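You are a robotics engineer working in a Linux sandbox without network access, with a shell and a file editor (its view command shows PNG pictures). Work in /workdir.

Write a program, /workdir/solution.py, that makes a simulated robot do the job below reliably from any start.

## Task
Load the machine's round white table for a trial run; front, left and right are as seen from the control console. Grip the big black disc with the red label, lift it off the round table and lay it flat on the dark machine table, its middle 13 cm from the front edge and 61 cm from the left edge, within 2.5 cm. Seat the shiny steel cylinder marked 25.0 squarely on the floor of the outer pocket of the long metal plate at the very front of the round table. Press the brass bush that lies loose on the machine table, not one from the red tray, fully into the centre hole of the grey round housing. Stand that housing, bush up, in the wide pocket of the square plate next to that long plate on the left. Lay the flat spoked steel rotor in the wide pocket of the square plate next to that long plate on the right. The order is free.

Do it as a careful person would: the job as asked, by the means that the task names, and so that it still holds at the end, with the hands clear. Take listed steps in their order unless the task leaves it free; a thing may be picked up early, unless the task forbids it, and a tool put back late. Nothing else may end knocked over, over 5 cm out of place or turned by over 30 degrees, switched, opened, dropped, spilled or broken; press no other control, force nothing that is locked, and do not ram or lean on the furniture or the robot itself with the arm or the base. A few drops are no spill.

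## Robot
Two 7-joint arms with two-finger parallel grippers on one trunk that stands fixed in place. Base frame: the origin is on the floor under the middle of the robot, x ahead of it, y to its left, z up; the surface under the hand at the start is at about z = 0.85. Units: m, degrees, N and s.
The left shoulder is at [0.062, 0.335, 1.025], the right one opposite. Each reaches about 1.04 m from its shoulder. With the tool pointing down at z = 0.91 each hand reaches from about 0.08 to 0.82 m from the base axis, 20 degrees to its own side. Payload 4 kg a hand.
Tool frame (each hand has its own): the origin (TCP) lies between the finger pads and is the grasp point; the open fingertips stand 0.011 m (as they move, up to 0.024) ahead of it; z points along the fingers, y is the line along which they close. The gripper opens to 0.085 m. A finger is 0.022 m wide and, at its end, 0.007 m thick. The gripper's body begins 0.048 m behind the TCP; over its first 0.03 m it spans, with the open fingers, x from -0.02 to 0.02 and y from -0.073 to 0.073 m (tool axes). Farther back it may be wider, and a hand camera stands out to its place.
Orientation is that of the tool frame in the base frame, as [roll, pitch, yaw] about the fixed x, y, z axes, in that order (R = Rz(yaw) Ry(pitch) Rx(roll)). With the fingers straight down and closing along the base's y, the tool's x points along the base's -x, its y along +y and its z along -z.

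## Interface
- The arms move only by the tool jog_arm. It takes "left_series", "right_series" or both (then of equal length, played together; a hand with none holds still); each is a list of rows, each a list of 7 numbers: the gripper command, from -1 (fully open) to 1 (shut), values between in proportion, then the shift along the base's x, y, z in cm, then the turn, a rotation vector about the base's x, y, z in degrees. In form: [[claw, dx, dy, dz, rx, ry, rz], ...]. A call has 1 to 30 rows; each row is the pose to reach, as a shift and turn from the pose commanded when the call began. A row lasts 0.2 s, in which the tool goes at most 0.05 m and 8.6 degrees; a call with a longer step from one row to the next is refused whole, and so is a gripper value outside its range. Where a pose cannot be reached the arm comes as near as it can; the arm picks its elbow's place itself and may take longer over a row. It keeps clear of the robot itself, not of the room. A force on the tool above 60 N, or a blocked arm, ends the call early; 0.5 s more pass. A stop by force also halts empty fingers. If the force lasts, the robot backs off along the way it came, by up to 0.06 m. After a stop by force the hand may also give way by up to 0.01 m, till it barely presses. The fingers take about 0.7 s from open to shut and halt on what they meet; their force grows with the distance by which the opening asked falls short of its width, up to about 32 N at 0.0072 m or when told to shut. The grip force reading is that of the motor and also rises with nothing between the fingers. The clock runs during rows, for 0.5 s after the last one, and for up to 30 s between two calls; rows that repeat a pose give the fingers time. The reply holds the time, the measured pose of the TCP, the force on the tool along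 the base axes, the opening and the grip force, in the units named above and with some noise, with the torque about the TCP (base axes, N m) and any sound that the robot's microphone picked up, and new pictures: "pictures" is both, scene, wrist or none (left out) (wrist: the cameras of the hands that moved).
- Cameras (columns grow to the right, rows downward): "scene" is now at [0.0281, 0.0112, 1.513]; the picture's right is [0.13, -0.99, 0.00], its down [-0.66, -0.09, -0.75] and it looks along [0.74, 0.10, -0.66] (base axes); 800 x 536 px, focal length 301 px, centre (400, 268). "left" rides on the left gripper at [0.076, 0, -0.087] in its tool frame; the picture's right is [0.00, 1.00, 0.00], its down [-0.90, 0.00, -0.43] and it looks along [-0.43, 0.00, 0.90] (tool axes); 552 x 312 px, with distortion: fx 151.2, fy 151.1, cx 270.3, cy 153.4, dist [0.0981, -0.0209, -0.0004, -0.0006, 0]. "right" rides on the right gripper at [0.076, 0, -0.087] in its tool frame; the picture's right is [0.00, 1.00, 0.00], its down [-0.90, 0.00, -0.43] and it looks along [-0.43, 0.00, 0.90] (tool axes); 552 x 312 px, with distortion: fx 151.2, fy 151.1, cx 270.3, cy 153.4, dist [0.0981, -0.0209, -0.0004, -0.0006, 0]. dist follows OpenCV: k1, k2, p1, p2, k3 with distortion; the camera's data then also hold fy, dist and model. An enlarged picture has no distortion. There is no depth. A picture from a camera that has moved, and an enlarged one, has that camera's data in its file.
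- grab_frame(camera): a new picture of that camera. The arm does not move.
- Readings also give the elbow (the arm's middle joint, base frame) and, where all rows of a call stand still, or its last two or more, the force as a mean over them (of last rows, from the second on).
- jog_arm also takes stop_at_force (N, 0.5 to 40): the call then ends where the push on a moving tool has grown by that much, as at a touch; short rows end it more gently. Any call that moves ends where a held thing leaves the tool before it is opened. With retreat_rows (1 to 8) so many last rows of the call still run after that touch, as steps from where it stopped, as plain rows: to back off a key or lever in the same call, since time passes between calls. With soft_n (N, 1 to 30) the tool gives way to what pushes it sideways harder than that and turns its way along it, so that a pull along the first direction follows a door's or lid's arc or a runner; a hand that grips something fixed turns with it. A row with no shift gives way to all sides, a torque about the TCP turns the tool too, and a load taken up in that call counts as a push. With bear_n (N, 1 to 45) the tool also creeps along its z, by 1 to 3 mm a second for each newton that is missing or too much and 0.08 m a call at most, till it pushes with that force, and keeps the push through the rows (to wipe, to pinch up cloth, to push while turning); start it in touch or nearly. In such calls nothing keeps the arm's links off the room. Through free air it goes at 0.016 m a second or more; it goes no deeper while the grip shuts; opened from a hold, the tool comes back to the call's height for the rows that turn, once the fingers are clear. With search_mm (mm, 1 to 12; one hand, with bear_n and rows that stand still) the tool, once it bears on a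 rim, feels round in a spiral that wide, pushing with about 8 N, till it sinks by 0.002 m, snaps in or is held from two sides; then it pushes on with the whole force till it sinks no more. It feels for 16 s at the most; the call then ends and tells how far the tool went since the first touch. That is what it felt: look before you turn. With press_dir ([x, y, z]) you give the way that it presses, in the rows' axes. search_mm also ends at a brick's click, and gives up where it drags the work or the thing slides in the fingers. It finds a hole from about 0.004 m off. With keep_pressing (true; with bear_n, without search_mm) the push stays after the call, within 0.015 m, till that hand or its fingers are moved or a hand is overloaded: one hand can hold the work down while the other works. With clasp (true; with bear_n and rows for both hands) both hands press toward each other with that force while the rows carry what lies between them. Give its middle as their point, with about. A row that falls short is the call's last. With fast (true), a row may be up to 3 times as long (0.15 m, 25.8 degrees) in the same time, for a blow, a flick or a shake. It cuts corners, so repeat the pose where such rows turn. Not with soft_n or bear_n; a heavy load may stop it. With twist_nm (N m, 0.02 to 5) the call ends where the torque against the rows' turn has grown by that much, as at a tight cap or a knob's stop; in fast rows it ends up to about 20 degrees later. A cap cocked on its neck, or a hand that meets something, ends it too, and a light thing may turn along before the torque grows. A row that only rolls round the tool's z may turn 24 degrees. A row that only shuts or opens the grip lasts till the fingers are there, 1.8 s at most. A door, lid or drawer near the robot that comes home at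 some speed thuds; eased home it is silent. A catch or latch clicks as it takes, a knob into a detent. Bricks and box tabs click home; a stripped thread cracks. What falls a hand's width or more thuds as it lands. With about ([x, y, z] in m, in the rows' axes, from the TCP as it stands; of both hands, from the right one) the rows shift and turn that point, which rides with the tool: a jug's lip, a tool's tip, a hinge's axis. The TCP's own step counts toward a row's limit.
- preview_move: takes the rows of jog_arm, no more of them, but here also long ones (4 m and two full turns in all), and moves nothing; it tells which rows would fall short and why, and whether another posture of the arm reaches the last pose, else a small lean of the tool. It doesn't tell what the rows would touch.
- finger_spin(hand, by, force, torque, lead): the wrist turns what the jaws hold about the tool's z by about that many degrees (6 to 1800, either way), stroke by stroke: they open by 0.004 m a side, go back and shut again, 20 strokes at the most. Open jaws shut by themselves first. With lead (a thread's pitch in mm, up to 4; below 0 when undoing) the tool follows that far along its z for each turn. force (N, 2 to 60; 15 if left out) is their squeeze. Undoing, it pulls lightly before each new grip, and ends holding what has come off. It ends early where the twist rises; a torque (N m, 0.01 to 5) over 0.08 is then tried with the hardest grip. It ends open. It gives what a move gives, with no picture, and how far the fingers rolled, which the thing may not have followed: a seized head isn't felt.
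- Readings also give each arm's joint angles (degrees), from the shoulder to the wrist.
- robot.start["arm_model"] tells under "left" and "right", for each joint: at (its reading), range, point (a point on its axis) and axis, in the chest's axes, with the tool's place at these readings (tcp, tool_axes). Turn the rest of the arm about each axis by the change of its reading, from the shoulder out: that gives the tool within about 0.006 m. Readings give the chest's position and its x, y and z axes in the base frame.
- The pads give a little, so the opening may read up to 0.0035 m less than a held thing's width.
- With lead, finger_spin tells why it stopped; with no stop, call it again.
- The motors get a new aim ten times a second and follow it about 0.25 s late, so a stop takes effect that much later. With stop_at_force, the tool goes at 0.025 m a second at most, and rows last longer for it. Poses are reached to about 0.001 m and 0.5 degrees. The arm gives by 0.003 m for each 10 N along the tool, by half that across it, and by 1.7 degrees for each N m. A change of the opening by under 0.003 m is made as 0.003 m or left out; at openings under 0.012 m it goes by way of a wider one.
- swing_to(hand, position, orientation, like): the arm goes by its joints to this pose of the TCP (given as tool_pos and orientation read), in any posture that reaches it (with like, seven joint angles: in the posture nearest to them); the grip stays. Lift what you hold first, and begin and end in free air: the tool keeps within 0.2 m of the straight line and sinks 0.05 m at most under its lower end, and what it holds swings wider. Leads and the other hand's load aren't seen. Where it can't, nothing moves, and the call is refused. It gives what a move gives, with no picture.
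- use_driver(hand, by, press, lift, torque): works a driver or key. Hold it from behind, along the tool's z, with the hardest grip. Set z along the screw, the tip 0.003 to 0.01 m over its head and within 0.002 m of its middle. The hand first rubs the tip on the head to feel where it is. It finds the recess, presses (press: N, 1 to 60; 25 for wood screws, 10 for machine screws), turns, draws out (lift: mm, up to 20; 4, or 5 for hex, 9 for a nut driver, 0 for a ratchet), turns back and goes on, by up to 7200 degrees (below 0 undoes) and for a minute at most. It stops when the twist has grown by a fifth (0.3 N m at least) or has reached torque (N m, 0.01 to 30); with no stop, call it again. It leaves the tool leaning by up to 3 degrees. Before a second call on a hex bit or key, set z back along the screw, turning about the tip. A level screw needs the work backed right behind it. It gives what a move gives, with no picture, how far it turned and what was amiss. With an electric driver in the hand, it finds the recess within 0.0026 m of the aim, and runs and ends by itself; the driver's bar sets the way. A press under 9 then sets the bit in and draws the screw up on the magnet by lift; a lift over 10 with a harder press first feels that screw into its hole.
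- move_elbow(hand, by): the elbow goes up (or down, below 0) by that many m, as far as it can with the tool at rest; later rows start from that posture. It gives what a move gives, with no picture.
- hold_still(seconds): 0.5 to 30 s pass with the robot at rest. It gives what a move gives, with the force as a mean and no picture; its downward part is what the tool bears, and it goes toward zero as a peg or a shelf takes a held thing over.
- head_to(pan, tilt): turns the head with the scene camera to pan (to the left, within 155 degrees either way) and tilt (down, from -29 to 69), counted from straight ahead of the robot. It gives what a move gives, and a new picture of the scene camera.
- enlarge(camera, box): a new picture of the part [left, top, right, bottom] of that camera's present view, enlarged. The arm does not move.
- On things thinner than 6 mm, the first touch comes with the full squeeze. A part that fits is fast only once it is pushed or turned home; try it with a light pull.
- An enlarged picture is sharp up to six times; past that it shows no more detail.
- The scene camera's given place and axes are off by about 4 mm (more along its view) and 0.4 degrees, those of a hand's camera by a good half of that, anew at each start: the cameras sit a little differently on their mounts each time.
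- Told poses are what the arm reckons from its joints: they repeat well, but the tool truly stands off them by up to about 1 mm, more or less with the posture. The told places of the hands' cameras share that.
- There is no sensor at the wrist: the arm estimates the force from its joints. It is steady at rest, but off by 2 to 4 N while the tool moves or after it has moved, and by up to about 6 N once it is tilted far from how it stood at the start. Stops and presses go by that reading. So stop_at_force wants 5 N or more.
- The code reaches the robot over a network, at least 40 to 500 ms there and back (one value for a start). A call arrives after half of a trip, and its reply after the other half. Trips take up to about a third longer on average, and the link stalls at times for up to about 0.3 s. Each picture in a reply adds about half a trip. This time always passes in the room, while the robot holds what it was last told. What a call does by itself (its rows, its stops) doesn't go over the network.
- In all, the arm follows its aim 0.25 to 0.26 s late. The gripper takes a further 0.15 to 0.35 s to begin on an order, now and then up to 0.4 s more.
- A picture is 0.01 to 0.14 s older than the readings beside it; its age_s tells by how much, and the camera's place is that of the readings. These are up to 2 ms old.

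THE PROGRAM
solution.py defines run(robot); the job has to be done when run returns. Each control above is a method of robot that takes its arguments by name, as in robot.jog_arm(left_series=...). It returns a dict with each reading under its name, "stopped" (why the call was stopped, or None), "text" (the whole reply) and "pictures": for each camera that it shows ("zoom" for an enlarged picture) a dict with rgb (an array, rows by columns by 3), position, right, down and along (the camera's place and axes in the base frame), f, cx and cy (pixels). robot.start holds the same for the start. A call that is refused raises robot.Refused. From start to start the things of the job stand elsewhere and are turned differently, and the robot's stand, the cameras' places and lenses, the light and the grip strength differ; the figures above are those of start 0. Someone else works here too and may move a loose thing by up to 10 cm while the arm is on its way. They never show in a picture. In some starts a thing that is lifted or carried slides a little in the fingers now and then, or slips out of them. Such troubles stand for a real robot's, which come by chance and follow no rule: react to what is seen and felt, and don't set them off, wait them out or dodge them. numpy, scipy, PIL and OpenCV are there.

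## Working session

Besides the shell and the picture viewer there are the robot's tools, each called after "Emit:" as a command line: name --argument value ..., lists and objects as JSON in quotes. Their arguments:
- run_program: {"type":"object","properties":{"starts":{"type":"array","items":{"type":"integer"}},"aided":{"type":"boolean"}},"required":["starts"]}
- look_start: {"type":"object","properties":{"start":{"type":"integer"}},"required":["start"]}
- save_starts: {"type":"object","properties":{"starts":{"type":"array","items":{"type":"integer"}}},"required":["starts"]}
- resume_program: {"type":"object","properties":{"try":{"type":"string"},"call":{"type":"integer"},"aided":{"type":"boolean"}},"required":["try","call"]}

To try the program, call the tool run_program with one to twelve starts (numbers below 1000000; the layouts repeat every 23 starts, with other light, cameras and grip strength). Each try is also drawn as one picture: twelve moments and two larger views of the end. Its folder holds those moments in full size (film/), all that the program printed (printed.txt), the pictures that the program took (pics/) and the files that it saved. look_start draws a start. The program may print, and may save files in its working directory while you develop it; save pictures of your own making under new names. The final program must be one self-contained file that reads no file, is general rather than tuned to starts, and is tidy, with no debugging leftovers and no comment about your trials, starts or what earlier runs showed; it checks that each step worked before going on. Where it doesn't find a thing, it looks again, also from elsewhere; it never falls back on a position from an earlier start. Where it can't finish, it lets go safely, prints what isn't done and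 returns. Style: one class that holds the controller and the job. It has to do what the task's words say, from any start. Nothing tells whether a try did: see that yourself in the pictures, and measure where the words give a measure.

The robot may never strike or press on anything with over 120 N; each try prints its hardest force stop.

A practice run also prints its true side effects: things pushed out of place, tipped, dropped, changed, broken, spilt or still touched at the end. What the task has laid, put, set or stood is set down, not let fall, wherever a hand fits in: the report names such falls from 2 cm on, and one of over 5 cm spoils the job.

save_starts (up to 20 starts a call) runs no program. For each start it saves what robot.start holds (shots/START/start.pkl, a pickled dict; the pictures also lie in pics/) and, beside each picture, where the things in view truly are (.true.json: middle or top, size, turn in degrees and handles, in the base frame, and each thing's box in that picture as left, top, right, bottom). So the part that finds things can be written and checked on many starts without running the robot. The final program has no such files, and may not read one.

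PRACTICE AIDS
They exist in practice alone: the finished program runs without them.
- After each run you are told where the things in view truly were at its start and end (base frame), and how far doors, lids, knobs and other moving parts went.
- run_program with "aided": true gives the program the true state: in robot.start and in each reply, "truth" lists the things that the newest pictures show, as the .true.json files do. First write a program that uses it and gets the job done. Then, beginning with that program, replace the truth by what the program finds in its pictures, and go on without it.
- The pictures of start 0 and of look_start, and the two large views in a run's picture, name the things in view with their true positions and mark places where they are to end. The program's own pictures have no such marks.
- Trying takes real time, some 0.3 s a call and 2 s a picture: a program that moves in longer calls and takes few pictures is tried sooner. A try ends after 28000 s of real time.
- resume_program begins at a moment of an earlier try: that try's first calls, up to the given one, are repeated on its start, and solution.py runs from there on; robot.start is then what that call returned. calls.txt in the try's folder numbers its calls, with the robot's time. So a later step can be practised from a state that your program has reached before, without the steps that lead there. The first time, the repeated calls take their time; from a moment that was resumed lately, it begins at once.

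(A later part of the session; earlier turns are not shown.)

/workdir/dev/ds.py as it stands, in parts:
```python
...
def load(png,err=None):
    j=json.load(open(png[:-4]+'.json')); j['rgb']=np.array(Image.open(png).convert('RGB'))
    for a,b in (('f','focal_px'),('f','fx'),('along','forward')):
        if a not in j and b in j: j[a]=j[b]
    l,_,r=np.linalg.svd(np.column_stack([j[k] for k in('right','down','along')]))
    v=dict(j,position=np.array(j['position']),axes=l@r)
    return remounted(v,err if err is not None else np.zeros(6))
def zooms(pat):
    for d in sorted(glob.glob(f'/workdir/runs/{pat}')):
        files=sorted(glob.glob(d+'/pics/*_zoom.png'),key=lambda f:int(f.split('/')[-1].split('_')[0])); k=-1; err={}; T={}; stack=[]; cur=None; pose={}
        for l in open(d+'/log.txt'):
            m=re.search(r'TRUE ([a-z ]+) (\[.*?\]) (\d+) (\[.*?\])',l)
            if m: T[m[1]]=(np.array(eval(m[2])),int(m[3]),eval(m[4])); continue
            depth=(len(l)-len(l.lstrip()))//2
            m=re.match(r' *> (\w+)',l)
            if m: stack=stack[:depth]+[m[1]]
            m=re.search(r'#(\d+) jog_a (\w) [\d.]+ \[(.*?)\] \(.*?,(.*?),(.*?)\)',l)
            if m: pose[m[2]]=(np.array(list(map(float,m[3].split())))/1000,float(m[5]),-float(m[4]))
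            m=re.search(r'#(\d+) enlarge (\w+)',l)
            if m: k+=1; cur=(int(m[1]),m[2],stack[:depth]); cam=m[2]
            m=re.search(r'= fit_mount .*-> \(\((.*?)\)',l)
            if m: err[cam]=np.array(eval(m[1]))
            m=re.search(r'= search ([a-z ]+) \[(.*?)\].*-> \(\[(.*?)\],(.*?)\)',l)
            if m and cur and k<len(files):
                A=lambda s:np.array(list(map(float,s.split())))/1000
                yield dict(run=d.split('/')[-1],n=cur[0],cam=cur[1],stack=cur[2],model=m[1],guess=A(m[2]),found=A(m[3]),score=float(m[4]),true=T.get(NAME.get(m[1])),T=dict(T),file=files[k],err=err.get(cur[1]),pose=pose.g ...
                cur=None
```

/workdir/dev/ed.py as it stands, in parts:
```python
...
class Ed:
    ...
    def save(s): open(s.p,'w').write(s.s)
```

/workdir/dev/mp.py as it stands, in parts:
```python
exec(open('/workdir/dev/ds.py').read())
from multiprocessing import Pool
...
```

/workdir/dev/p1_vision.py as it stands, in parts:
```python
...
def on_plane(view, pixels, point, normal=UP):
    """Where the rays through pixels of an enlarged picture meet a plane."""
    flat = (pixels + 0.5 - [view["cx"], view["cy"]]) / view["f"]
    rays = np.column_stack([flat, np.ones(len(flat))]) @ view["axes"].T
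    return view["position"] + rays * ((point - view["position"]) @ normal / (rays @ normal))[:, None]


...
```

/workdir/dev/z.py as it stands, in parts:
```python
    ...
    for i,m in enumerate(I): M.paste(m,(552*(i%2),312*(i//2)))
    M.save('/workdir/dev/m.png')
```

Emit:
run_program --starts '[200,201,202,203,204,205,206,207,208,209,210,211]'

```text
start 200: the program ran to its end; ended at 437 s after 209 calls; force stops 0; side effects: none; picture: runs/029_start200/film.png
truly, at the start (base frame, m): disc middle [0.78, -0.085, 0.967], turned -90.0 degrees; machine table front top [0.398, -0.09, 0.85], turned -90.0 degrees; setting master middle [0.361, 0.001, 0.862], turned -82.0 degrees; first housing nest top [0.732, -0.05, 0.93], turned 180.0 degrees; tall housing middle [0.391, -0.132, 0.865], turned 24.0 degrees; sixth wide nest top [0.76, 0.089, 0.929], turned 150.0 degrees; rotor middle [0.326, -0.252, 0.856], turned -68.0 degrees; first wide nest top [0.76, -0.188, 0.929], turned -150.0 degrees; brass bush middle [0.45, -0.19, 0.856], turned -90.0 degrees; index button middle [0.606, -0.25, 0.911], slid to -0.0 (shut 0.0, open 0.005); ram button middle [0.606, -0.305, 0.911], slid to -0.0 (shut 0.0, open 0.005); gauge button middle [0.606, -0.36, 0.911], slid to -0.0 (shut 0.0, open 0.005); cycle button middle [0.606, -0.415, 0.911], slid to -0.0 (shut 0.0, open 0.005); reset button middle [0.606, -0.47, 0.911], slid to -0.0 (shut 0.0, open 0.005); brass bush middle [0.568, 0.481, 0.86], turned -90.0 degrees; emergency stop middle [0.606, -0.535, 0.932], slid to 0.0 (shut 0.0, open 0.008)
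truly, at the end (base frame, m): disc middle [0.398, 0.21, 0.878], turned -90.0 degrees; machine table front top [0.398, -0.09, 0.85], turned -90.0 degrees; setting master middle [0.732, -0.05, 0.942], turned -30.0 degrees; first housing nest top [0.732, -0.05, 0.93], turned 180.0 degrees; tall housing middle [0.76, 0.089, 0.944], turned 15.0 degrees; sixth wide nest top [0.76, 0.089, 0.929], turned 150.0 degrees; rotor middle [0.76, -0.189, 0.935], turned -95.0 degrees; first wide nest top [0.76, -0.188, 0.929], turned -150.0 degrees; emergency stop middle [0.606, -0.535, 0.932], slid to 0.0 (shut 0.0, open 0.008); lamp switch middle [0.606, -0.61, 0.916], turned to 90.0 degrees (shut 0.0, open 90.0); brass bush middle [0.568, 0.549, 0.86], turned -90.0 degrees; housing middle [0.585, 0.634, 0.867], turned -6.0 degrees; brass bush middle [0.568, 0.515, 0.86], turned -90.0 degrees; reset button middle [0.606, -0.47, 0.911], slid to -0.0 (shut 0.0, open 0.005); brass bush middle [0.568, 0.481, 0.86], turned -90.0 degrees; housing middle [0.585, 0.695, 0.867], turned -43.0 degrees
truly, parts that move: index button slides from 0 (shut) to 5 (open) mm: -0 at the start, -0 to -0 on the way, -0 at the end; ram button slides from 0 (shut) to 5 (open) mm: -0 at the start, -0 to -0 on the way, -0 at the end; gauge button slides from 0 (shut) to 5 (open) mm: -0 at the start, -0 to -0 on the way, -0 at the end; cycle button slides from 0 (shut) to 5 (open) mm: -0 at the start, -0 to -0 on the way, -0 at the end; reset button slides from 0 (shut) to 5 (open) mm: -0 at the start, -0 to -0 on the way, -0 at the end; emergency stop slides from 0 (shut) to 8 (open) mm: 0 at the start, 0 to 0 on the way, 0 at the end; lamp switch turns from 0 (shut) to 90 (open) degrees: 90 at the start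, 90 to 90 on the way, 90 at the end; near box flap turns from 0 (shut) to 175 (open) degrees: 158.1 at the start, 158.1 to 158.1 on the way, 158.1 at the end

start 201: the program ran to its end; ended at 496 s after 239 calls; force stops 0; side effects: none; picture: runs/029_start201/film.png
truly, at the start (base frame, m): disc middle [0.73, -0.085, 0.967], turned -90.0 degrees; machine table front top [0.348, -0.09, 0.85], turned -90.0 degrees; setting master middle [0.447, -0.091, 0.862], turned -175.0 degrees; first housing nest top [0.682, -0.05, 0.93], turned 180.0 degrees; tall housing middle [0.306, 0.001, 0.865], turned -22.0 degrees; sixth wide nest top [0.71, 0.089, 0.929], turned 150.0 degrees; rotor middle [0.289, -0.306, 0.856], turned -125.0 degrees; first wide nest top [0.71, -0.188, 0.929], turned -150.0 degrees; index button middle [0.556, -0.25, 0.911], slid to -0.0 (shut 0.0, open 0.005); ram button middle [0.556, -0.305, 0.911], slid to -0.0 (shut 0.0, open 0.005); brass bush middle [0.4, -0.19, 0.856], turned -90.0 degrees; gauge button middle [0.556, -0.36, 0.911], slid to -0.0 (shut 0.0, open 0.005); cycle button middle [0.556, -0.415, 0.911], slid to -0.0 (shut 0.0, open 0.005); reset button middle [0.556, -0.47, 0.911], slid to -0.0 (shut 0.0, open 0.005); emergency stop middle [0.556, -0.535, 0.932], slid to 0.0 (shut 0.0, open 0.008)
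truly, at the end (base frame, m): disc middle [0.352, 0.211, 0.878], turned -93.0 degrees; machine table front top [0.348, -0.09, 0.85], turned -90.0 degrees; setting master middle [0.682, -0.05, 0.942], turned -180.0 degrees; first housing nest top [0.682, -0.05, 0.93], turned 180.0 degrees; tall housing middle [0.71, 0.089, 0.944], turned -18.0 degrees; sixth wide nest top [0.71, 0.089, 0.929], turned 150.0 degrees; rotor middle [0.71, -0.189, 0.935], turned -116.0 degrees; first wide nest top [0.71, -0.188, 0.929], turned -150.0 degrees; emergency stop middle [0.556, -0.535, 0.932], slid to 0.0 (shut 0.0, open 0.008); lamp switch middle [0.556, -0.61, 0.916], turned to 90.0 degrees (shut 0.0, open 90.0); brass bush middle [0.518, 0.549, 0.86], turned -90.0 degrees; housing middle [0.535, 0.634, 0.867], turned -6.0 degrees; reset button middle [0.556, -0.47, 0.911], slid to -0.0 (shut 0.0, open 0.005); brass bush middle [0.518, 0.515, 0.86], turned -90.0 degrees; housing middle [0.535, 0.695, 0.867], turned -43.0 degrees; brass bush middle [0.518, 0.481, 0.86], turned -90.0 degrees
truly, parts that move: index button slides from 0 (shut) to 5 (open) mm: -0 at the start, -0 to -0 on the way, -0 at the end; ram button slides from 0 (shut) to 5 (open) mm: -0 at the start, -0 to -0 on the way, -0 at the end; gauge button slides from 0 (shut) to 5 (open) mm: -0 at the start, -0 to -0 on the way, -0 at the end; cycle button slides from 0 (shut) to 5 (open) mm: -0 at the start, -0 to -0 on the way, -0 at the end; reset button slides from 0 (shut) to 5 (open) mm: -0 at the start, -0 to -0 on the way, -0 at the end; emergency stop slides from 0 (shut) to 8 (open) mm: 0 at the start, 0 to 0 on the way, 0 at the end; lamp switch turns from 0 (shut) to 90 (open) degrees: 90 at the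 start, 90 to 90 on the way, 90 at the end; near box flap turns from 0 (shut) to 175 (open) degrees: 158.1 at the start, 158.1 to 158.1 on the way, 158.1 at the end
While trying to put the cylinder into its pocket: the cylinder slipped out of the fingers.

start 202: the program ran to its end; ended at 531 s after 265 calls; force stops 0; side effects: none; picture: runs/029_start202/film.png
truly, at the start (base frame, m): disc middle [0.73, -0.085, 0.967], turned -90.0 degrees; machine table front top [0.348, -0.09, 0.85], turned -90.0 degrees; setting master middle [0.261, -0.029, 0.862], turned 57.0 degrees; first housing nest top [0.682, -0.05, 0.93], turned 180.0 degrees; tall housing middle [0.458, -0.075, 0.865], turned -59.0 degrees; sixth wide nest top [0.71, 0.089, 0.929], turned 150.0 degrees; rotor middle [0.288, -0.183, 0.856], turned -161.0 degrees; first wide nest top [0.71, -0.188, 0.929], turned -150.0 degrees; index button middle [0.556, -0.25, 0.911], slid to -0.0 (shut 0.0, open 0.005); brass bush middle [0.4, -0.19, 0.856], turned -90.0 degrees; ram button middle [0.556, -0.305, 0.911], slid to -0.0 (shut 0.0, open 0.005); gauge button middle [0.556, -0.36, 0.911], slid to -0.0 (shut 0.0, open 0.005); cycle button middle [0.556, -0.415, 0.911], slid to -0.0 (shut 0.0, open 0.005); reset button middle [0.556, -0.47, 0.911], slid to -0.0 (shut 0.0, open 0.005); emergency stop middle [0.556, -0.535, 0.932], slid to 0.0 (shut 0.0, open 0.008); housing middle [0.816, 0.182, 0.943], turned -52.0 degrees
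truly, at the end (base frame, m): disc middle [0.35, 0.209, 0.878], turned -91.0 degrees; machine table front top [0.348, -0.09, 0.85], turned -90.0 degrees; setting master middle [0.682, -0.05, 0.942], turned 53.0 degrees; first housing nest top [0.682, -0.05, 0.93], turned 180.0 degrees; tall housing middle [0.71, 0.089, 0.944], turned -71.0 degrees; sixth wide nest top [0.71, 0.089, 0.929], turned 150.0 degrees; rotor middle [0.709, -0.188, 0.935], turned -131.0 degrees; first wide nest top [0.71, -0.188, 0.929], turned -150.0 degrees; emergency stop middle [0.556, -0.535, 0.932], slid to 0.0 (shut 0.0, open 0.008); lamp switch middle [0.556, -0.61, 0.916], turned to 90.0 degrees (shut 0.0, open 90.0); brass bush middle [0.518, 0.549, 0.86], turned -90.0 degrees; housing middle [0.535, 0.634, 0.867], turned -6.0 degrees; reset button middle [0.556, -0.47, 0.911], slid to -0.0 (shut 0.0, open 0.005); brass bush middle [0.518, 0.515, 0.86], turned -90.0 degrees; housing middle [0.535, 0.695, 0.867], turned -43.0 degrees; brass bush middle [0.518, 0.481, 0.86], turned -90.0 degrees
truly, parts that move: index button slides from 0 (shut) to 5 (open) mm: -0 at the start, -0 to -0 on the way, -0 at the end; ram button slides from 0 (shut) to 5 (open) mm: -0 at the start, -0 to -0 on the way, -0 at the end; gauge button slides from 0 (shut) to 5 (open) mm: -0 at the start, -0 to -0 on the way, -0 at the end; cycle button slides from 0 (shut) to 5 (open) mm: -0 at the start, -0 to -0 on the way, -0 at the end; reset button slides from 0 (shut) to 5 (open) mm: -0 at the start, -0 to -0 on the way, -0 at the end; emergency stop slides from 0 (shut) to 8 (open) mm: 0 at the start, 0 to 0 on the way, 0 at the end; lamp switch turns from 0 (shut) to 90 (open) degrees: 90 at the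 start, 90 to 90 on the way, 90 at the end; near box flap turns from 0 (shut) to 175 (open) degrees: 158.1 at the start, 158.1 to 158.1 on the way, 158.1 at the end
While trying to put the cylinder into its pocket: the cylinder is not seated in its pocket.

start 203: the program ran to its end; ended at 445 s after 222 calls; force stops 0; side effects: none; picture: runs/029_start203/film.png
truly, at the start (base frame, m): disc middle [0.73, -0.035, 0.967], turned -90.0 degrees; machine table front top [0.348, -0.04, 0.85], turned -90.0 degrees; setting master middle [0.477, 0.22, 0.865], turned 6.0 degrees; first housing nest top [0.682, 0.0, 0.93], turned 180.0 degrees; tall housing middle [0.382, -0.037, 0.865], turned 104.0 degrees; sixth wide nest top [0.71, 0.139, 0.929], turned 150.0 degrees; rotor middle [0.357, -0.437, 0.856], turned -101.0 degrees; first wide nest top [0.71, -0.138, 0.929], turned -150.0 degrees; brass bush middle [0.4, -0.14, 0.856], turned -90.0 degrees; index button middle [0.556, -0.2, 0.911], slid to -0.0 (shut 0.0, open 0.005); ram button middle [0.556, -0.255, 0.911], slid to -0.0 (shut 0.0, open 0.005); gauge button middle [0.556, -0.31, 0.911], slid to -0.0 (shut 0.0, open 0.005); cycle button middle [0.556, -0.365, 0.911], slid to -0.0 (shut 0.0, open 0.005); reset button middle [0.556, -0.42, 0.911], slid to -0.0 (shut 0.0, open 0.005)
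truly, at the end (base frame, m): disc middle [0.351, 0.261, 0.878], turned -90.0 degrees; machine table front top [0.348, -0.04, 0.85], turned -90.0 degrees; setting master middle [0.682, 0.0, 0.942], turned 58.0 degrees; first housing nest top [0.682, 0.0, 0.93], turned 180.0 degrees; tall housing middle [0.711, 0.139, 0.944], turned 103.0 degrees; sixth wide nest top [0.71, 0.139, 0.929], turned 150.0 degrees; rotor middle [0.711, -0.138, 0.935], turned -72.0 degrees; first wide nest top [0.71, -0.138, 0.929], turned -150.0 degrees; lamp switch middle [0.556, -0.56, 0.916], turned to 90.0 degrees (shut 0.0, open 90.0); emergency stop middle [0.556, -0.485, 0.932], slid to 0.0 (shut 0.0, open 0.008); brass bush middle [0.518, 0.599, 0.86], turned -90.0 degrees; brass bush middle [0.518, 0.565, 0.86], turned -90.0 degrees; brass bush middle [0.518, 0.531, 0.86], turned -90.0 degrees; housing middle [0.535, 0.684, 0.867], turned -6.0 degrees; brass bush middle [0.558, 0.599, 0.86], turned -90.0 degrees; brass bush middle [0.558, 0.565, 0.86], turned -90.0 degrees
truly, parts that move: index button slides from 0 (shut) to 5 (open) mm: -0 at the start, -0 to -0 on the way, -0 at the end; ram button slides from 0 (shut) to 5 (open) mm: -0 at the start, -0 to -0 on the way, -0 at the end; gauge button slides from 0 (shut) to 5 (open) mm: -0 at the start, -0 to -0 on the way, -0 at the end; cycle button slides from 0 (shut) to 5 (open) mm: -0 at the start, -0 to -0 on the way, -0 at the end; reset button slides from 0 (shut) to 5 (open) mm: -0 at the start, -0 to -0 on the way, -0 at the end; lamp switch turns from 0 (shut) to 90 (open) degrees: 90 at the start, 90 to 90 on the way, 90 at the end; emergency stop slides from 0 (shut) to 8 (open) mm: 0 at the start, 0 to 0 on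 the way, 0 at the end; near box flap turns from 0 (shut) to 175 (open) degrees: 158.1 at the start, 158.1 to 158.1 on the way, 158.1 at the end

start 204: the program ran to its end; ended at 723 s after 334 calls; force stops 0; side effects: none; picture: runs/029_start204/film.png
truly, at the start (base frame, m): disc middle [0.73, -0.085, 0.967], turned -90.0 degrees; machine table front top [0.348, -0.09, 0.85], turned -90.0 degrees; setting master middle [0.323, -0.209, 0.862], turned -26.0 degrees; first housing nest top [0.682, -0.05, 0.93], turned 180.0 degrees; tall housing middle [0.282, -0.113, 0.865], turned -173.0 degrees; sixth wide nest top [0.71, 0.088, 0.929], turned 150.0 degrees; rotor middle [0.382, -0.117, 0.856], turned -3.0 degrees; first wide nest top [0.71, -0.189, 0.929], turned -150.0 degrees; brass bush middle [0.4, -0.19, 0.856], turned -90.0 degrees; index button middle [0.556, -0.25, 0.911], slid to -0.0 (shut 0.0, open 0.005); ram button middle [0.556, -0.305, 0.911], slid to -0.0 (shut 0.0, open 0.005); gauge button middle [0.556, -0.36, 0.911], slid to -0.0 (shut 0.0, open 0.005); housing middle [0.816, 0.182, 0.943], turned -52.0 degrees; cycle button middle [0.556, -0.415, 0.911], slid to -0.0 (shut 0.0, open 0.005); brass bush middle [0.518, 0.481, 0.86], turned -90.0 degrees
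truly, at the end (base frame, m): disc middle [0.349, 0.209, 0.878], turned -90.0 degrees; machine table front top [0.348, -0.09, 0.85], turned -90.0 degrees; setting master middle [0.682, -0.05, 0.942], turned -26.0 degrees; first housing nest top [0.682, -0.05, 0.93], turned 180.0 degrees; tall housing middle [0.711, 0.088, 0.944], turned 147.0 degrees; sixth wide nest top [0.71, 0.088, 0.929], turned 150.0 degrees; rotor middle [0.71, -0.188, 0.935], turned 24.0 degrees; first wide nest top [0.71, -0.189, 0.929], turned -150.0 degrees; emergency stop middle [0.556, -0.535, 0.932], slid to 0.0 (shut 0.0, open 0.008); lamp switch middle [0.556, -0.61, 0.916], turned to 90.0 degrees (shut 0.0, open 90.0); brass bush middle [0.518, 0.549, 0.86], turned -90.0 degrees; housing middle [0.535, 0.634, 0.867], turned -6.0 degrees; reset button middle [0.556, -0.47, 0.911], slid to -0.0 (shut 0.0, open 0.005); brass bush middle [0.518, 0.515, 0.86], turned -90.0 degrees; housing middle [0.535, 0.695, 0.867], turned -43.0 degrees; brass bush middle [0.518, 0.481, 0.86], turned -90.0 degrees
truly, parts that move: index button slides from 0 (shut) to 5 (open) mm: -0 at the start, -0 to -0 on the way, -0 at the end; ram button slides from 0 (shut) to 5 (open) mm: -0 at the start, -0 to -0 on the way, -0 at the end; gauge button slides from 0 (shut) to 5 (open) mm: -0 at the start, -0 to -0 on the way, -0 at the end; cycle button slides from 0 (shut) to 5 (open) mm: -0 at the start, -0 to -0 on the way, -0 at the end; emergency stop slides from 0 (shut) to 8 (open) mm: 0 at the start, 0 to 0 on the way, 0 at the end; lamp switch turns from 0 (shut) to 90 (open) degrees: 90 at the start, 90 to 90 on the way, 90 at the end; reset button slides from 0 (shut) to 5 (open) mm: -0 at the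 start, -0 to -0 on the way, -0 at the end; near box flap turns from 0 (shut) to 175 (open) degrees: 158.1 at the start, 158.1 to 158.1 on the way, 158.1 at the end
While trying to put the rotor into its pocket: the rotor slipped out of the fingers.
While trying to put the bushed housing into its pocket: the bushed housing slipped out of the fingers.
While trying to put the bushed housing into its pocket: the bushed housing slipped out of the fingers.
While trying to put the bushed housing into its pocket: the bushed housing slipped out of the fingers.

start 205: the program ran to its end; ended at 776 s after 407 calls; force stops 0; side effects: none; picture: runs/029_start205/film.png
truly, at the start (base frame, m): disc middle [0.73, -0.085, 0.967], turned -90.0 degrees; machine table front top [0.348, -0.09, 0.85], turned -90.0 degrees; setting master middle [0.415, -0.093, 0.862], turned -5.0 degrees; first housing nest top [0.682, -0.05, 0.93], turned 180.0 degrees; tall housing middle [0.341, -0.041, 0.865], turned -161.0 degrees; sixth wide nest top [0.71, 0.088, 0.929], turned 150.0 degrees; rotor middle [0.338, -0.523, 0.856], turned -51.0 degrees; first wide nest top [0.71, -0.189, 0.929], turned -150.0 degrees; brass bush middle [0.4, -0.19, 0.856], turned -90.0 degrees; index button middle [0.556, -0.25, 0.911], slid to -0.0 (shut 0.0, open 0.005); ram button middle [0.556, -0.305, 0.911], slid to -0.0 (shut 0.0, open 0.005); gauge button middle [0.556, -0.36, 0.911], slid to -0.0 (shut 0.0, open 0.005); housing middle [0.816, 0.182, 0.943], turned -52.0 degrees; cycle button middle [0.556, -0.415, 0.911], slid to -0.0 (shut 0.0, open 0.005)
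truly, at the end (base frame, m): disc middle [0.35, 0.208, 0.878], turned -91.0 degrees; machine table front top [0.348, -0.09, 0.85], turned -90.0 degrees; setting master middle [0.682, -0.05, 0.942], turned -15.0 degrees; first housing nest top [0.682, -0.05, 0.93], turned 180.0 degrees; tall housing middle [0.709, 0.088, 0.944], turned -173.0 degrees; sixth wide nest top [0.71, 0.088, 0.929], turned 150.0 degrees; rotor middle [0.71, -0.188, 0.935], turned -23.0 degrees; first wide nest top [0.71, -0.189, 0.929], turned -150.0 degrees; emergency stop middle [0.556, -0.535, 0.932], slid to 0.0 (shut 0.0, open 0.008); lamp switch middle [0.556, -0.61, 0.916], turned to 90.0 degrees (shut 0.0, open 90.0); brass bush middle [0.518, 0.549, 0.86], turned -90.0 degrees; housing middle [0.535, 0.634, 0.867], turned -6.0 degrees; brass bush middle [0.518, 0.515, 0.86], turned -90.0 degrees; reset button middle [0.556, -0.47, 0.911], slid to -0.0 (shut 0.0, open 0.005); housing middle [0.535, 0.695, 0.867], turned -43.0 degrees; brass bush middle [0.518, 0.481, 0.86], turned -90.0 degrees
truly, parts that move: index button slides from 0 (shut) to 5 (open) mm: -0 at the start, -0 to -0 on the way, -0 at the end; ram button slides from 0 (shut) to 5 (open) mm: -0 at the start, -0 to -0 on the way, -0 at the end; gauge button slides from 0 (shut) to 5 (open) mm: -0 at the start, -0 to -0 on the way, -0 at the end; cycle button slides from 0 (shut) to 5 (open) mm: -0 at the start, -0 to -0 on the way, -0 at the end; emergency stop slides from 0 (shut) to 8 (open) mm: 0 at the start, 0 to 0 on the way, 0 at the end; lamp switch turns from 0 (shut) to 90 (open) degrees: 90 at the start, 90 to 90 on the way, 90 at the end; reset button slides from 0 (shut) to 5 (open) mm: -0 at the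 start, -0 to -0 on the way, -0 at the end; near box flap turns from 0 (shut) to 175 (open) degrees: 158.1 at the start, 158.1 to 158.1 on the way, 158.1 at the end
While trying to put the cylinder into its pocket: the cylinder slipped out of the fingers.
While trying to put the cylinder into its pocket: the cylinder slipped out of the fingers.
While trying to put the cylinder into its pocket: the cylinder is not seated in its pocket.
While trying to put the cylinder into its pocket: the cylinder slipped out of the fingers.

start 206: the program ran to its end; ended at 565 s after 267 calls; force stops 0; side effects: none; picture: runs/029_start206/film.png
truly, at the start (base frame, m): disc middle [0.68, -0.135, 0.967], turned -90.0 degrees; machine table front top [0.298, -0.14, 0.85], turned -90.0 degrees; setting master middle [0.272, -0.194, 0.862], turned 168.0 degrees; first housing nest top [0.632, -0.1, 0.93], turned 180.0 degrees; tall housing middle [0.316, -0.023, 0.865], turned -31.0 degrees; sixth wide nest top [0.66, 0.038, 0.929], turned 150.0 degrees; rotor middle [0.372, -0.419, 0.856], turned -18.0 degrees; first wide nest top [0.66, -0.239, 0.929], turned -150.0 degrees; gauge button middle [0.506, -0.41, 0.911], slid to -0.0 (shut 0.0, open 0.005); ram button middle [0.506, -0.355, 0.911], slid to -0.0 (shut 0.0, open 0.005); cycle button middle [0.506, -0.465, 0.911], slid to -0.0 (shut 0.0, open 0.005); index button middle [0.506, -0.3, 0.911], slid to -0.0 (shut 0.0, open 0.005); reset button middle [0.506, -0.52, 0.911], slid to -0.0 (shut 0.0, open 0.005); emergency stop middle [0.506, -0.585, 0.932], slid to 0.0 (shut 0.0, open 0.008); brass bush middle [0.35, -0.24, 0.856], turned -90.0 degrees; lamp switch middle [0.506, -0.66,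 0.916], turned to 90.0 degrees (shut 0.0, open 90.0)
truly, at the end (base frame, m): disc middle [0.301, 0.159, 0.878], turned -90.0 degrees; machine table front top [0.298, -0.14, 0.85], turned -90.0 degrees; setting master middle [0.632, -0.1, 0.942], turned -147.0 degrees; first housing nest top [0.632, -0.1, 0.93], turned 180.0 degrees; tall housing middle [0.658, 0.038, 0.944], turned 34.0 degrees; sixth wide nest top [0.66, 0.038, 0.929], turned 150.0 degrees; rotor middle [0.659, -0.239, 0.935], turned 13.0 degrees; first wide nest top [0.66, -0.239, 0.929], turned -150.0 degrees; emergency stop middle [0.506, -0.585, 0.932], slid to 0.0 (shut 0.0, open 0.008); lamp switch middle [0.506, -0.66, 0.916], turned to 90.0 degrees (shut 0.0, open 90.0); reset button middle [0.506, -0.52, 0.911], slid to -0.0 (shut 0.0, open 0.005); housing middle [0.485, 0.584, 0.867], turned -6.0 degrees; cycle button middle [0.506, -0.465, 0.911], slid to -0.0 (shut 0.0, open 0.005); housing middle [0.485, 0.645, 0.867], turned -43.0 degrees; brass bush middle [0.468, 0.499, 0.86], turned -90.0 degrees; housing middle [0.485, 0.706, 0.867], turned -80.0 degrees
truly, parts that move: gauge button slides from 0 (shut) to 5 (open) mm: -0 at the start, -0 to -0 on the way, -0 at the end; ram button slides from 0 (shut) to 5 (open) mm: -0 at the start, -0 to -0 on the way, -0 at the end; cycle button slides from 0 (shut) to 5 (open) mm: -0 at the start, -0 to -0 on the way, -0 at the end; index button slides from 0 (shut) to 5 (open) mm: -0 at the start, -0 to -0 on the way, -0 at the end; reset button slides from 0 (shut) to 5 (open) mm: -0 at the start, -0 to -0 on the way, -0 at the end; emergency stop slides from 0 (shut) to 8 (open) mm: 0 at the start, 0 to 0 on the way, 0 at the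 end; lamp switch turns from 0 (shut) to 90 (open) degrees: 90 at the start, 90 to 90 on the way, 90 at the end; near box flap turns from 0 (shut) to 175 (open) degrees: 158.1 at the start, 158.1 to 158.1 on the way, 158.1 at the end
While trying to put the bush into the housing: the bush slipped out of the fingers.

start 207: the program ran to its end; ended at 416 s after 207 calls; force stops 0; side effects: none; picture: runs/029_start207/film.png
truly, at the start (base frame, m): disc middle [0.78, -0.135, 0.967], turned -90.0 degrees; machine table front top [0.398, -0.14, 0.85], turned -90.0 degrees; setting master middle [0.413, -0.113, 0.862], turned -38.0 degrees; first housing nest top [0.732, -0.1, 0.93], turned 180.0 degrees; tall housing middle [0.388, -0.225, 0.865], turned -74.0 degrees; sixth wide nest top [0.76, 0.038, 0.929], turned 150.0 degrees; rotor middle [0.4, -0.525, 0.856], turned -21.0 degrees; first wide nest top [0.76, -0.239, 0.929], turned -150.0 degrees; brass bush middle [0.45, -0.24, 0.856], turned -90.0 degrees; index button middle [0.606, -0.3, 0.911], slid to -0.0 (shut 0.0, open 0.005); ram button middle [0.606, -0.355, 0.911], slid to -0.0 (shut 0.0, open 0.005); gauge button middle [0.606, -0.41, 0.911], slid to -0.0 (shut 0.0, open 0.005); housing middle [0.866, 0.132, 0.943], turned -52.0 degrees; cycle button middle [0.606, -0.465, 0.911], slid to -0.0 (shut 0.0, open 0.005); reset button middle [0.606, -0.52, 0.911], slid to -0.0 (shut 0.0, open 0.005)
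truly, at the end (base frame, m): disc middle [0.4, 0.16, 0.878], turned -90.0 degrees; machine table front top [0.398, -0.14, 0.85], turned -90.0 degrees; setting master middle [0.732, -0.1, 0.942], turned -41.0 degrees; first housing nest top [0.732, -0.1, 0.93], turned 180.0 degrees; tall housing middle [0.761, 0.039, 0.944], turned -79.0 degrees; sixth wide nest top [0.76, 0.038, 0.929], turned 150.0 degrees; rotor middle [0.758, -0.238, 0.935], turned 10.0 degrees; first wide nest top [0.76, -0.239, 0.929], turned -150.0 degrees; emergency stop middle [0.606, -0.585, 0.932], slid to 0.0 (shut 0.0, open 0.008); lamp switch middle [0.606, -0.66, 0.916], turned to 90.0 degrees (shut 0.0, open 90.0); reset button middle [0.606, -0.52, 0.911], slid to -0.0 (shut 0.0, open 0.005); housing middle [0.585, 0.584, 0.867], turned -6.0 degrees; housing middle [0.585, 0.645, 0.867], turned -43.0 degrees; brass bush middle [0.568, 0.499, 0.86], turned -90.0 degrees; cycle button middle [0.606, -0.465, 0.911], slid to -0.0 (shut 0.0, open 0.005); housing middle [0.585, 0.706, 0.867], turned -80.0 degrees
truly, parts that move: index button slides from 0 (shut) to 5 (open) mm: -0 at the start, -0 to -0 on the way, -0 at the end; ram button slides from 0 (shut) to 5 (open) mm: -0 at the start, -0 to -0 on the way, -0 at the end; gauge button slides from 0 (shut) to 5 (open) mm: -0 at the start, -0 to -0 on the way, -0 at the end; cycle button slides from 0 (shut) to 5 (open) mm: -0 at the start, -0 to -0 on the way, -0 at the end; reset button slides from 0 (shut) to 5 (open) mm: -0 at the start, -0 to -0 on the way, -0 at the end; emergency stop slides from 0 (shut) to 8 (open) mm: 0 at the start, 0 to 0 on the way, 0 at the end; lamp switch turns from 0 (shut) to 90 (open) degrees: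 90 at the start, 90 to 90 on the way, 90 at the end; near box flap turns from 0 (shut) to 175 (open) degrees: 158.1 at the start, 158.1 to 158.1 on the way, 158.1 at the end

start 208: the program ran to its end; ended at 453 s after 211 calls; force stops 0; side effects: none; picture: runs/029_start208/film.png
truly, at the start (base frame, m): disc middle [0.68, -0.135, 0.967], turned -90.0 degrees; machine table front top [0.298, -0.14, 0.85], turned -90.0 degrees; setting master middle [0.198, -0.056, 0.862], turned 171.0 degrees; first housing nest top [0.632, -0.1, 0.93], turned 180.0 degrees; tall housing middle [0.213, -0.144, 0.865], turned -41.0 degrees; sixth wide nest top [0.66, 0.038, 0.929], turned 150.0 degrees; rotor middle [0.356, -0.471, 0.856], turned 37.0 degrees; first wide nest top [0.66, -0.239, 0.929], turned -150.0 degrees; cycle button middle [0.506, -0.465, 0.911], slid to -0.0 (shut 0.0, open 0.005); gauge button middle [0.506, -0.41, 0.911], slid to -0.0 (shut 0.0, open 0.005); reset button middle [0.506, -0.52, 0.911], slid to -0.0 (shut 0.0, open 0.005); ram button middle [0.506, -0.355, 0.911], slid to -0.0 (shut 0.0, open 0.005); emergency stop middle [0.506, -0.585, 0.932], slid to 0.0 (shut 0.0, open 0.008); index button middle [0.506, -0.3, 0.911], slid to -0.0 (shut 0.0, open 0.005); lamp switch middle [0.506, -0.66, 0.916], turned to 90.0 degrees (shut 0.0, open 90.0); reject pot middle [0.662, -0.469, 0.885], turned -90.0 degrees
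truly, at the end (base frame, m): disc middle [0.299, 0.16, 0.878], turned -90.0 degrees; machine table front top [0.298, -0.14, 0.85], turned -90.0 degrees; setting master middle [0.632, -0.1, 0.942], turned 173.0 degrees; first housing nest top [0.632, -0.1, 0.93], turned 180.0 degrees; tall housing middle [0.66, 0.038, 0.944], turned 37.0 degrees; sixth wide nest top [0.66, 0.038, 0.929], turned 150.0 degrees; rotor middle [0.66, -0.239, 0.935], turned 65.0 degrees; first wide nest top [0.66, -0.239, 0.929], turned -150.0 degrees; emergency stop middle [0.506, -0.585, 0.932], slid to 0.0 (shut 0.0, open 0.008); lamp switch middle [0.506, -0.66, 0.916], turned to 90.0 degrees (shut 0.0, open 90.0); reset button middle [0.506, -0.52, 0.911], slid to -0.0 (shut 0.0, open 0.005); housing middle [0.485, 0.584, 0.867], turned -6.0 degrees; housing middle [0.485, 0.645, 0.867], turned -43.0 degrees; cycle button middle [0.506, -0.465, 0.911], slid to -0.0 (shut 0.0, open 0.005); brass bush middle [0.468, 0.499, 0.86], turned -90.0 degrees; housing middle [0.485, 0.706, 0.867], turned -80.0 degrees
truly, parts that move: cycle button slides from 0 (shut) to 5 (open) mm: -0 at the start, -0 to -0 on the way, -0 at the end; gauge button slides from 0 (shut) to 5 (open) mm: -0 at the start, -0 to -0 on the way, -0 at the end; reset button slides from 0 (shut) to 5 (open) mm: -0 at the start, -0 to -0 on the way, -0 at the end; ram button slides from 0 (shut) to 5 (open) mm: -0 at the start, -0 to -0 on the way, -0 at the end; emergency stop slides from 0 (shut) to 8 (open) mm: 0 at the start, 0 to 0 on the way, 0 at the end; index button slides from 0 (shut) to 5 (open) mm: -0 at the start, -0 to -0 on the way, -0 at the end; lamp switch turns from 0 (shut) to 90 (open) degrees: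 90 at the start, 90 to 90 on the way, 90 at the end; near box flap turns from 0 (shut) to 175 (open) degrees: 158.1 at the start, 158.1 to 158.1 on the way, 158.1 at the end

start 209: the program ran to its end; ended at 424 s after 210 calls; force stops 0; side effects: none; picture: runs/029_start209/film.png
truly, at the start (base frame, m): disc middle [0.73, -0.135, 0.967], turned -90.0 degrees; machine table front top [0.348, -0.14, 0.85], turned -90.0 degrees; setting master middle [0.456, -0.153, 0.862], turned -38.0 degrees; first housing nest top [0.682, -0.1, 0.93], turned 180.0 degrees; tall housing middle [0.365, -0.161, 0.865], turned -49.0 degrees; sixth wide nest top [0.71, 0.038, 0.929], turned 150.0 degrees; rotor middle [0.441, -0.475, 0.856], turned -138.0 degrees; first wide nest top [0.71, -0.239, 0.929], turned -150.0 degrees; brass bush middle [0.4, -0.24, 0.856], turned -90.0 degrees; index button middle [0.556, -0.3, 0.911], slid to -0.0 (shut 0.0, open 0.005); ram button middle [0.556, -0.355, 0.911], slid to -0.0 (shut 0.0, open 0.005); gauge button middle [0.556, -0.41, 0.911], slid to -0.0 (shut 0.0, open 0.005); cycle button middle [0.556, -0.465, 0.911], slid to -0.0 (shut 0.0, open 0.005); reset button middle [0.556, -0.52, 0.911], slid to -0.0 (shut 0.0, open 0.005)
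truly, at the end (base frame, m): disc middle [0.352, 0.159, 0.878], turned -90.0 degrees; machine table front top [0.348, -0.14, 0.85], turned -90.0 degrees; setting master middle [0.682, -0.1, 0.942], turned -41.0 degrees; first housing nest top [0.682, -0.1, 0.93], turned 180.0 degrees; tall housing middle [0.709, 0.039, 0.944], turned -49.0 degrees; sixth wide nest top [0.71, 0.038, 0.929], turned 150.0 degrees; rotor middle [0.711, -0.239, 0.935], turned -108.0 degrees; first wide nest top [0.71, -0.239, 0.929], turned -150.0 degrees; emergency stop middle [0.556, -0.585, 0.932], slid to 0.0 (shut 0.0, open 0.008); lamp switch middle [0.556, -0.66, 0.916], turned to 90.0 degrees (shut 0.0, open 90.0); reset button middle [0.556, -0.52, 0.911], slid to -0.0 (shut 0.0, open 0.005); housing middle [0.535, 0.584, 0.867], turned -6.0 degrees; housing middle [0.535, 0.645, 0.867], turned -43.0 degrees; cycle button middle [0.556, -0.465, 0.911], slid to -0.0 (shut 0.0, open 0.005); brass bush middle [0.518, 0.499, 0.86], turned -90.0 degrees; housing middle [0.535, 0.706, 0.867], turned -80.0 degrees
truly, parts that move: index button slides from 0 (shut) to 5 (open) mm: -0 at the start, -0 to -0 on the way, -0 at the end; ram button slides from 0 (shut) to 5 (open) mm: -0 at the start, -0 to -0 on the way, -0 at the end; gauge button slides from 0 (shut) to 5 (open) mm: -0 at the start, -0 to -0 on the way, -0 at the end; cycle button slides from 0 (shut) to 5 (open) mm: -0 at the start, -0 to -0 on the way, -0 at the end; reset button slides from 0 (shut) to 5 (open) mm: -0 at the start, -0 to -0 on the way, -0 at the end; emergency stop slides from 0 (shut) to 8 (open) mm: 0 at the start, 0 to 0 on the way, 0 at the end; lamp switch turns from 0 (shut) to 90 (open)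 degrees: 90 at the start, 90 to 90 on the way, 90 at the end; near box flap turns from 0 (shut) to 175 (open) degrees: 158.1 at the start, 158.1 to 158.1 on the way, 158.1 at the end

start 210: the program ran to its end; ended at 513 s after 245 calls; force stops 0; side effects: none; picture: runs/029_start210/film.png
truly, at the start (base frame, m): disc middle [0.78, -0.135, 0.967], turned -90.0 degrees; machine table front top [0.398, -0.14, 0.85], turned -90.0 degrees; setting master middle [0.36, -0.088, 0.862], turned -55.0 degrees; first housing nest top [0.732, -0.1, 0.93], turned 180.0 degrees; tall housing middle [0.349, -0.18, 0.865], turned 65.0 degrees; sixth wide nest top [0.76, 0.039, 0.929], turned 150.0 degrees; rotor middle [0.506, -0.405, 0.856], turned 162.0 degrees; first wide nest top [0.76, -0.238, 0.929], turned -150.0 degrees; brass bush middle [0.45, -0.24, 0.856], turned -90.0 degrees; index button middle [0.606, -0.3, 0.911], slid to -0.0 (shut 0.0, open 0.005); ram button middle [0.606, -0.355, 0.911], slid to -0.0 (shut 0.0, open 0.005); gauge button middle [0.606, -0.41, 0.911], slid to -0.0 (shut 0.0, open 0.005); cycle button middle [0.606, -0.465, 0.911], slid to -0.0 (shut 0.0, open 0.005); reset button middle [0.606, -0.52, 0.911], slid to -0.0 (shut 0.0, open 0.005)
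truly, at the end (base frame, m): disc middle [0.401, 0.16, 0.878], turned -90.0 degrees; machine table front top [0.398, -0.14, 0.85], turned -90.0 degrees; setting master middle [0.732, -0.1, 0.942], turned -2.0 degrees; first housing nest top [0.732, -0.1, 0.93], turned 180.0 degrees; tall housing middle [0.76, 0.038, 0.944], turned 55.0 degrees; sixth wide nest top [0.76, 0.039, 0.929], turned 150.0 degrees; rotor middle [0.76, -0.239, 0.935], turned -166.0 degrees; first wide nest top [0.76, -0.238, 0.929], turned -150.0 degrees; emergency stop middle [0.606, -0.585, 0.932], slid to 0.0 (shut 0.0, open 0.008); lamp switch middle [0.606, -0.66, 0.916], turned to 90.0 degrees (shut 0.0, open 90.0); reset button middle [0.606, -0.52, 0.911], slid to -0.0 (shut 0.0, open 0.005); housing middle [0.585, 0.584, 0.867], turned -6.0 degrees; housing middle [0.585, 0.645, 0.867], turned -43.0 degrees; brass bush middle [0.568, 0.499, 0.86], turned -90.0 degrees; cycle button middle [0.606, -0.465, 0.911], slid to -0.0 (shut 0.0, open 0.005); housing middle [0.585, 0.706, 0.867], turned -80.0 degrees
truly, parts that move: index button slides from 0 (shut) to 5 (open) mm: -0 at the start, -0 to -0 on the way, -0 at the end; ram button slides from 0 (shut) to 5 (open) mm: -0 at the start, -0 to -0 on the way, -0 at the end; gauge button slides from 0 (shut) to 5 (open) mm: -0 at the start, -0 to -0 on the way, -0 at the end; cycle button slides from 0 (shut) to 5 (open) mm: -0 at the start, -0 to -0 on the way, -0 at the end; reset button slides from 0 (shut) to 5 (open) mm: -0 at the start, -0 to -0 on the way, -0 at the end; emergency stop slides from 0 (shut) to 8 (open) mm: 0 at the start, 0 to 0 on the way, 0 at the end; lamp switch turns from 0 (shut) to 90 (open) degrees: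 90 at the start, 90 to 90 on the way, 90 at the end; near box flap turns from 0 (shut) to 175 (open) degrees: 158.1 at the start, 158.1 to 158.1 on the way, 158.1 at the end

start 211: the program ran to its end; ended at 457 s after 222 calls; force stops 0; side effects: none; picture: runs/029_start211/film.png
truly, at the start (base frame, m): disc middle [0.68, -0.135, 0.967], turned -90.0 degrees; machine table front top [0.298, -0.14, 0.85], turned -90.0 degrees; setting master middle [0.395, -0.356, 0.862], turned 166.0 degrees; first housing nest top [0.632, -0.1, 0.93], turned 180.0 degrees; tall housing middle [0.371, -0.13, 0.865], turned 46.0 degrees; sixth wide nest top [0.66, 0.038, 0.929], turned 150.0 degrees; rotor middle [0.403, -0.531, 0.856], turned -141.0 degrees; first wide nest top [0.66, -0.239, 0.929], turned -150.0 degrees; index button middle [0.506, -0.3, 0.911], slid to -0.0 (shut 0.0, open 0.005); ram button middle [0.506, -0.355, 0.911], slid to -0.0 (shut 0.0, open 0.005); brass bush middle [0.35, -0.24, 0.856], turned -90.0 degrees; gauge button middle [0.506, -0.41, 0.911], slid to -0.0 (shut 0.0, open 0.005); cycle button middle [0.506, -0.465, 0.911], slid to -0.0 (shut 0.0, open 0.005); reset button middle [0.506, -0.52, 0.911], slid to -0.0 (shut 0.0, open 0.005); emergency stop middle [0.506, -0.585, 0.932], slid to 0.0 (shut 0.0, open 0.008); housing middle [0.766, 0.132, 0.943], turned -52.0 degrees
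truly, at the end (base frame, m): disc middle [0.303, 0.161, 0.878], turned -90.0 degrees; machine table front top [0.298, -0.14, 0.85], turned -90.0 degrees; setting master middle [0.632, -0.1, 0.942], turned 162.0 degrees; first housing nest top [0.632, -0.1, 0.93], turned 180.0 degrees; tall housing middle [0.658, 0.035, 0.944], turned 105.0 degrees; sixth wide nest top [0.66, 0.038, 0.929], turned 150.0 degrees; rotor middle [0.656, -0.241, 0.935], turned -114.0 degrees; first wide nest top [0.66, -0.239, 0.929], turned -150.0 degrees; emergency stop middle [0.506, -0.585, 0.932], slid to 0.0 (shut 0.0, open 0.008); lamp switch middle [0.506, -0.66, 0.916], turned to 90.0 degrees (shut 0.0, open 90.0); reset button middle [0.506, -0.52, 0.911], slid to -0.0 (shut 0.0, open 0.005); housing middle [0.485, 0.584, 0.867], turned -6.0 degrees; housing middle [0.485, 0.645, 0.867], turned -43.0 degrees; cycle button middle [0.506, -0.465, 0.911], slid to -0.0 (shut 0.0, open 0.005); brass bush middle [0.468, 0.499, 0.86], turned -90.0 degrees; housing middle [0.485, 0.706, 0.867], turned -80.0 degrees
truly, parts that move: index button slides from 0 (shut) to 5 (open) mm: -0 at the start, -0 to -0 on the way, -0 at the end; ram button slides from 0 (shut) to 5 (open) mm: -0 at the start, -0 to -0 on the way, -0 at the end; gauge button slides from 0 (shut) to 5 (open) mm: -0 at the start, -0 to -0 on the way, -0 at the end; cycle button slides from 0 (shut) to 5 (open) mm: -0 at the start, -0 to -0 on the way, -0 at the end; reset button slides from 0 (shut) to 5 (open) mm: -0 at the start, -0 to -0 on the way, -0 at the end; emergency stop slides from 0 (shut) to 8 (open) mm: 0 at the start, 0 to 0 on the way, 0 at the end; lamp switch turns from 0 (shut) to 90 (open)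 degrees: 90 at the start, 90 to 90 on the way, 90 at the end; near box flap turns from 0 (shut) to 175 (open) degrees: 158.1 at the start, 158.1 to 158.1 on the way, 158.1 at the end
```

```bash
cd /workdir && ls runs/029_start202 runs/029_start202/film | head -40 | tr '\n' ' '; ls runs/029_start202/pics | tail -6| tr '\n' ' '; cat > dev/endm.py <<'E'
exec(open('/workdir/dev/ds.py').read())
rows=[]
for d in sorted(glob.glob('/workdir/runs/'+sys.argv[1])):
    files=sorted(glob.glob(d+'/pics/*_zoom.png'),key=lambda f:int(f.split('/')[-1].split('_')[0]))[-4:-1]
    V=[load(f) for f in files]
    def y(v): return on_plane(v,np.array([np.array(v['rgb'].shape[1::-1])/2.]),np.array([0,0,.93]))[0][1]
    tiles=[]
    for v in sorted(V,key=lambda v:-y(v)):
        h,w=v['rgb'].shape[:2]; r=int(h*0.16)
        tiles.append(cv2.resize(v['rgb'][h//2-r-r//4:h//2+r-r//4,w//2-r:w//2+r],(150,150),interpolation=cv2.INTER_CUBIC))
    t=np.ascontiguousarray(np.hstack(tiles)); cv2.putText(t,d[-3:],(2,14),0,0.5,(255,255,0),1); rows.append(t)
while len(rows)%3: rows.append(0*rows[0])
Image.fromarray(np.vstack([np.hstack(rows[i:i+3]) for i in range(0,len(rows),3)])).save('/workdir/dev/m.png')
E
python3 dev/endm.py '029*'
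```

```text
runs/029_start202: calls.txt film film.png pics printed.txt solution.py  runs/029_start202/film: 00_0s.png 01_23s.png 02_50s.png 03_76s.png 04_102s.png 05_141s.png 06_166s.png 07_215s.png 08_274s.png 09_349s.png 10_435s.png 11_531s.png 304_zoom.json 304_zoom.png 305_zoom.json 305_zoom.png 306_zoom.json 306_zoom.png 
```

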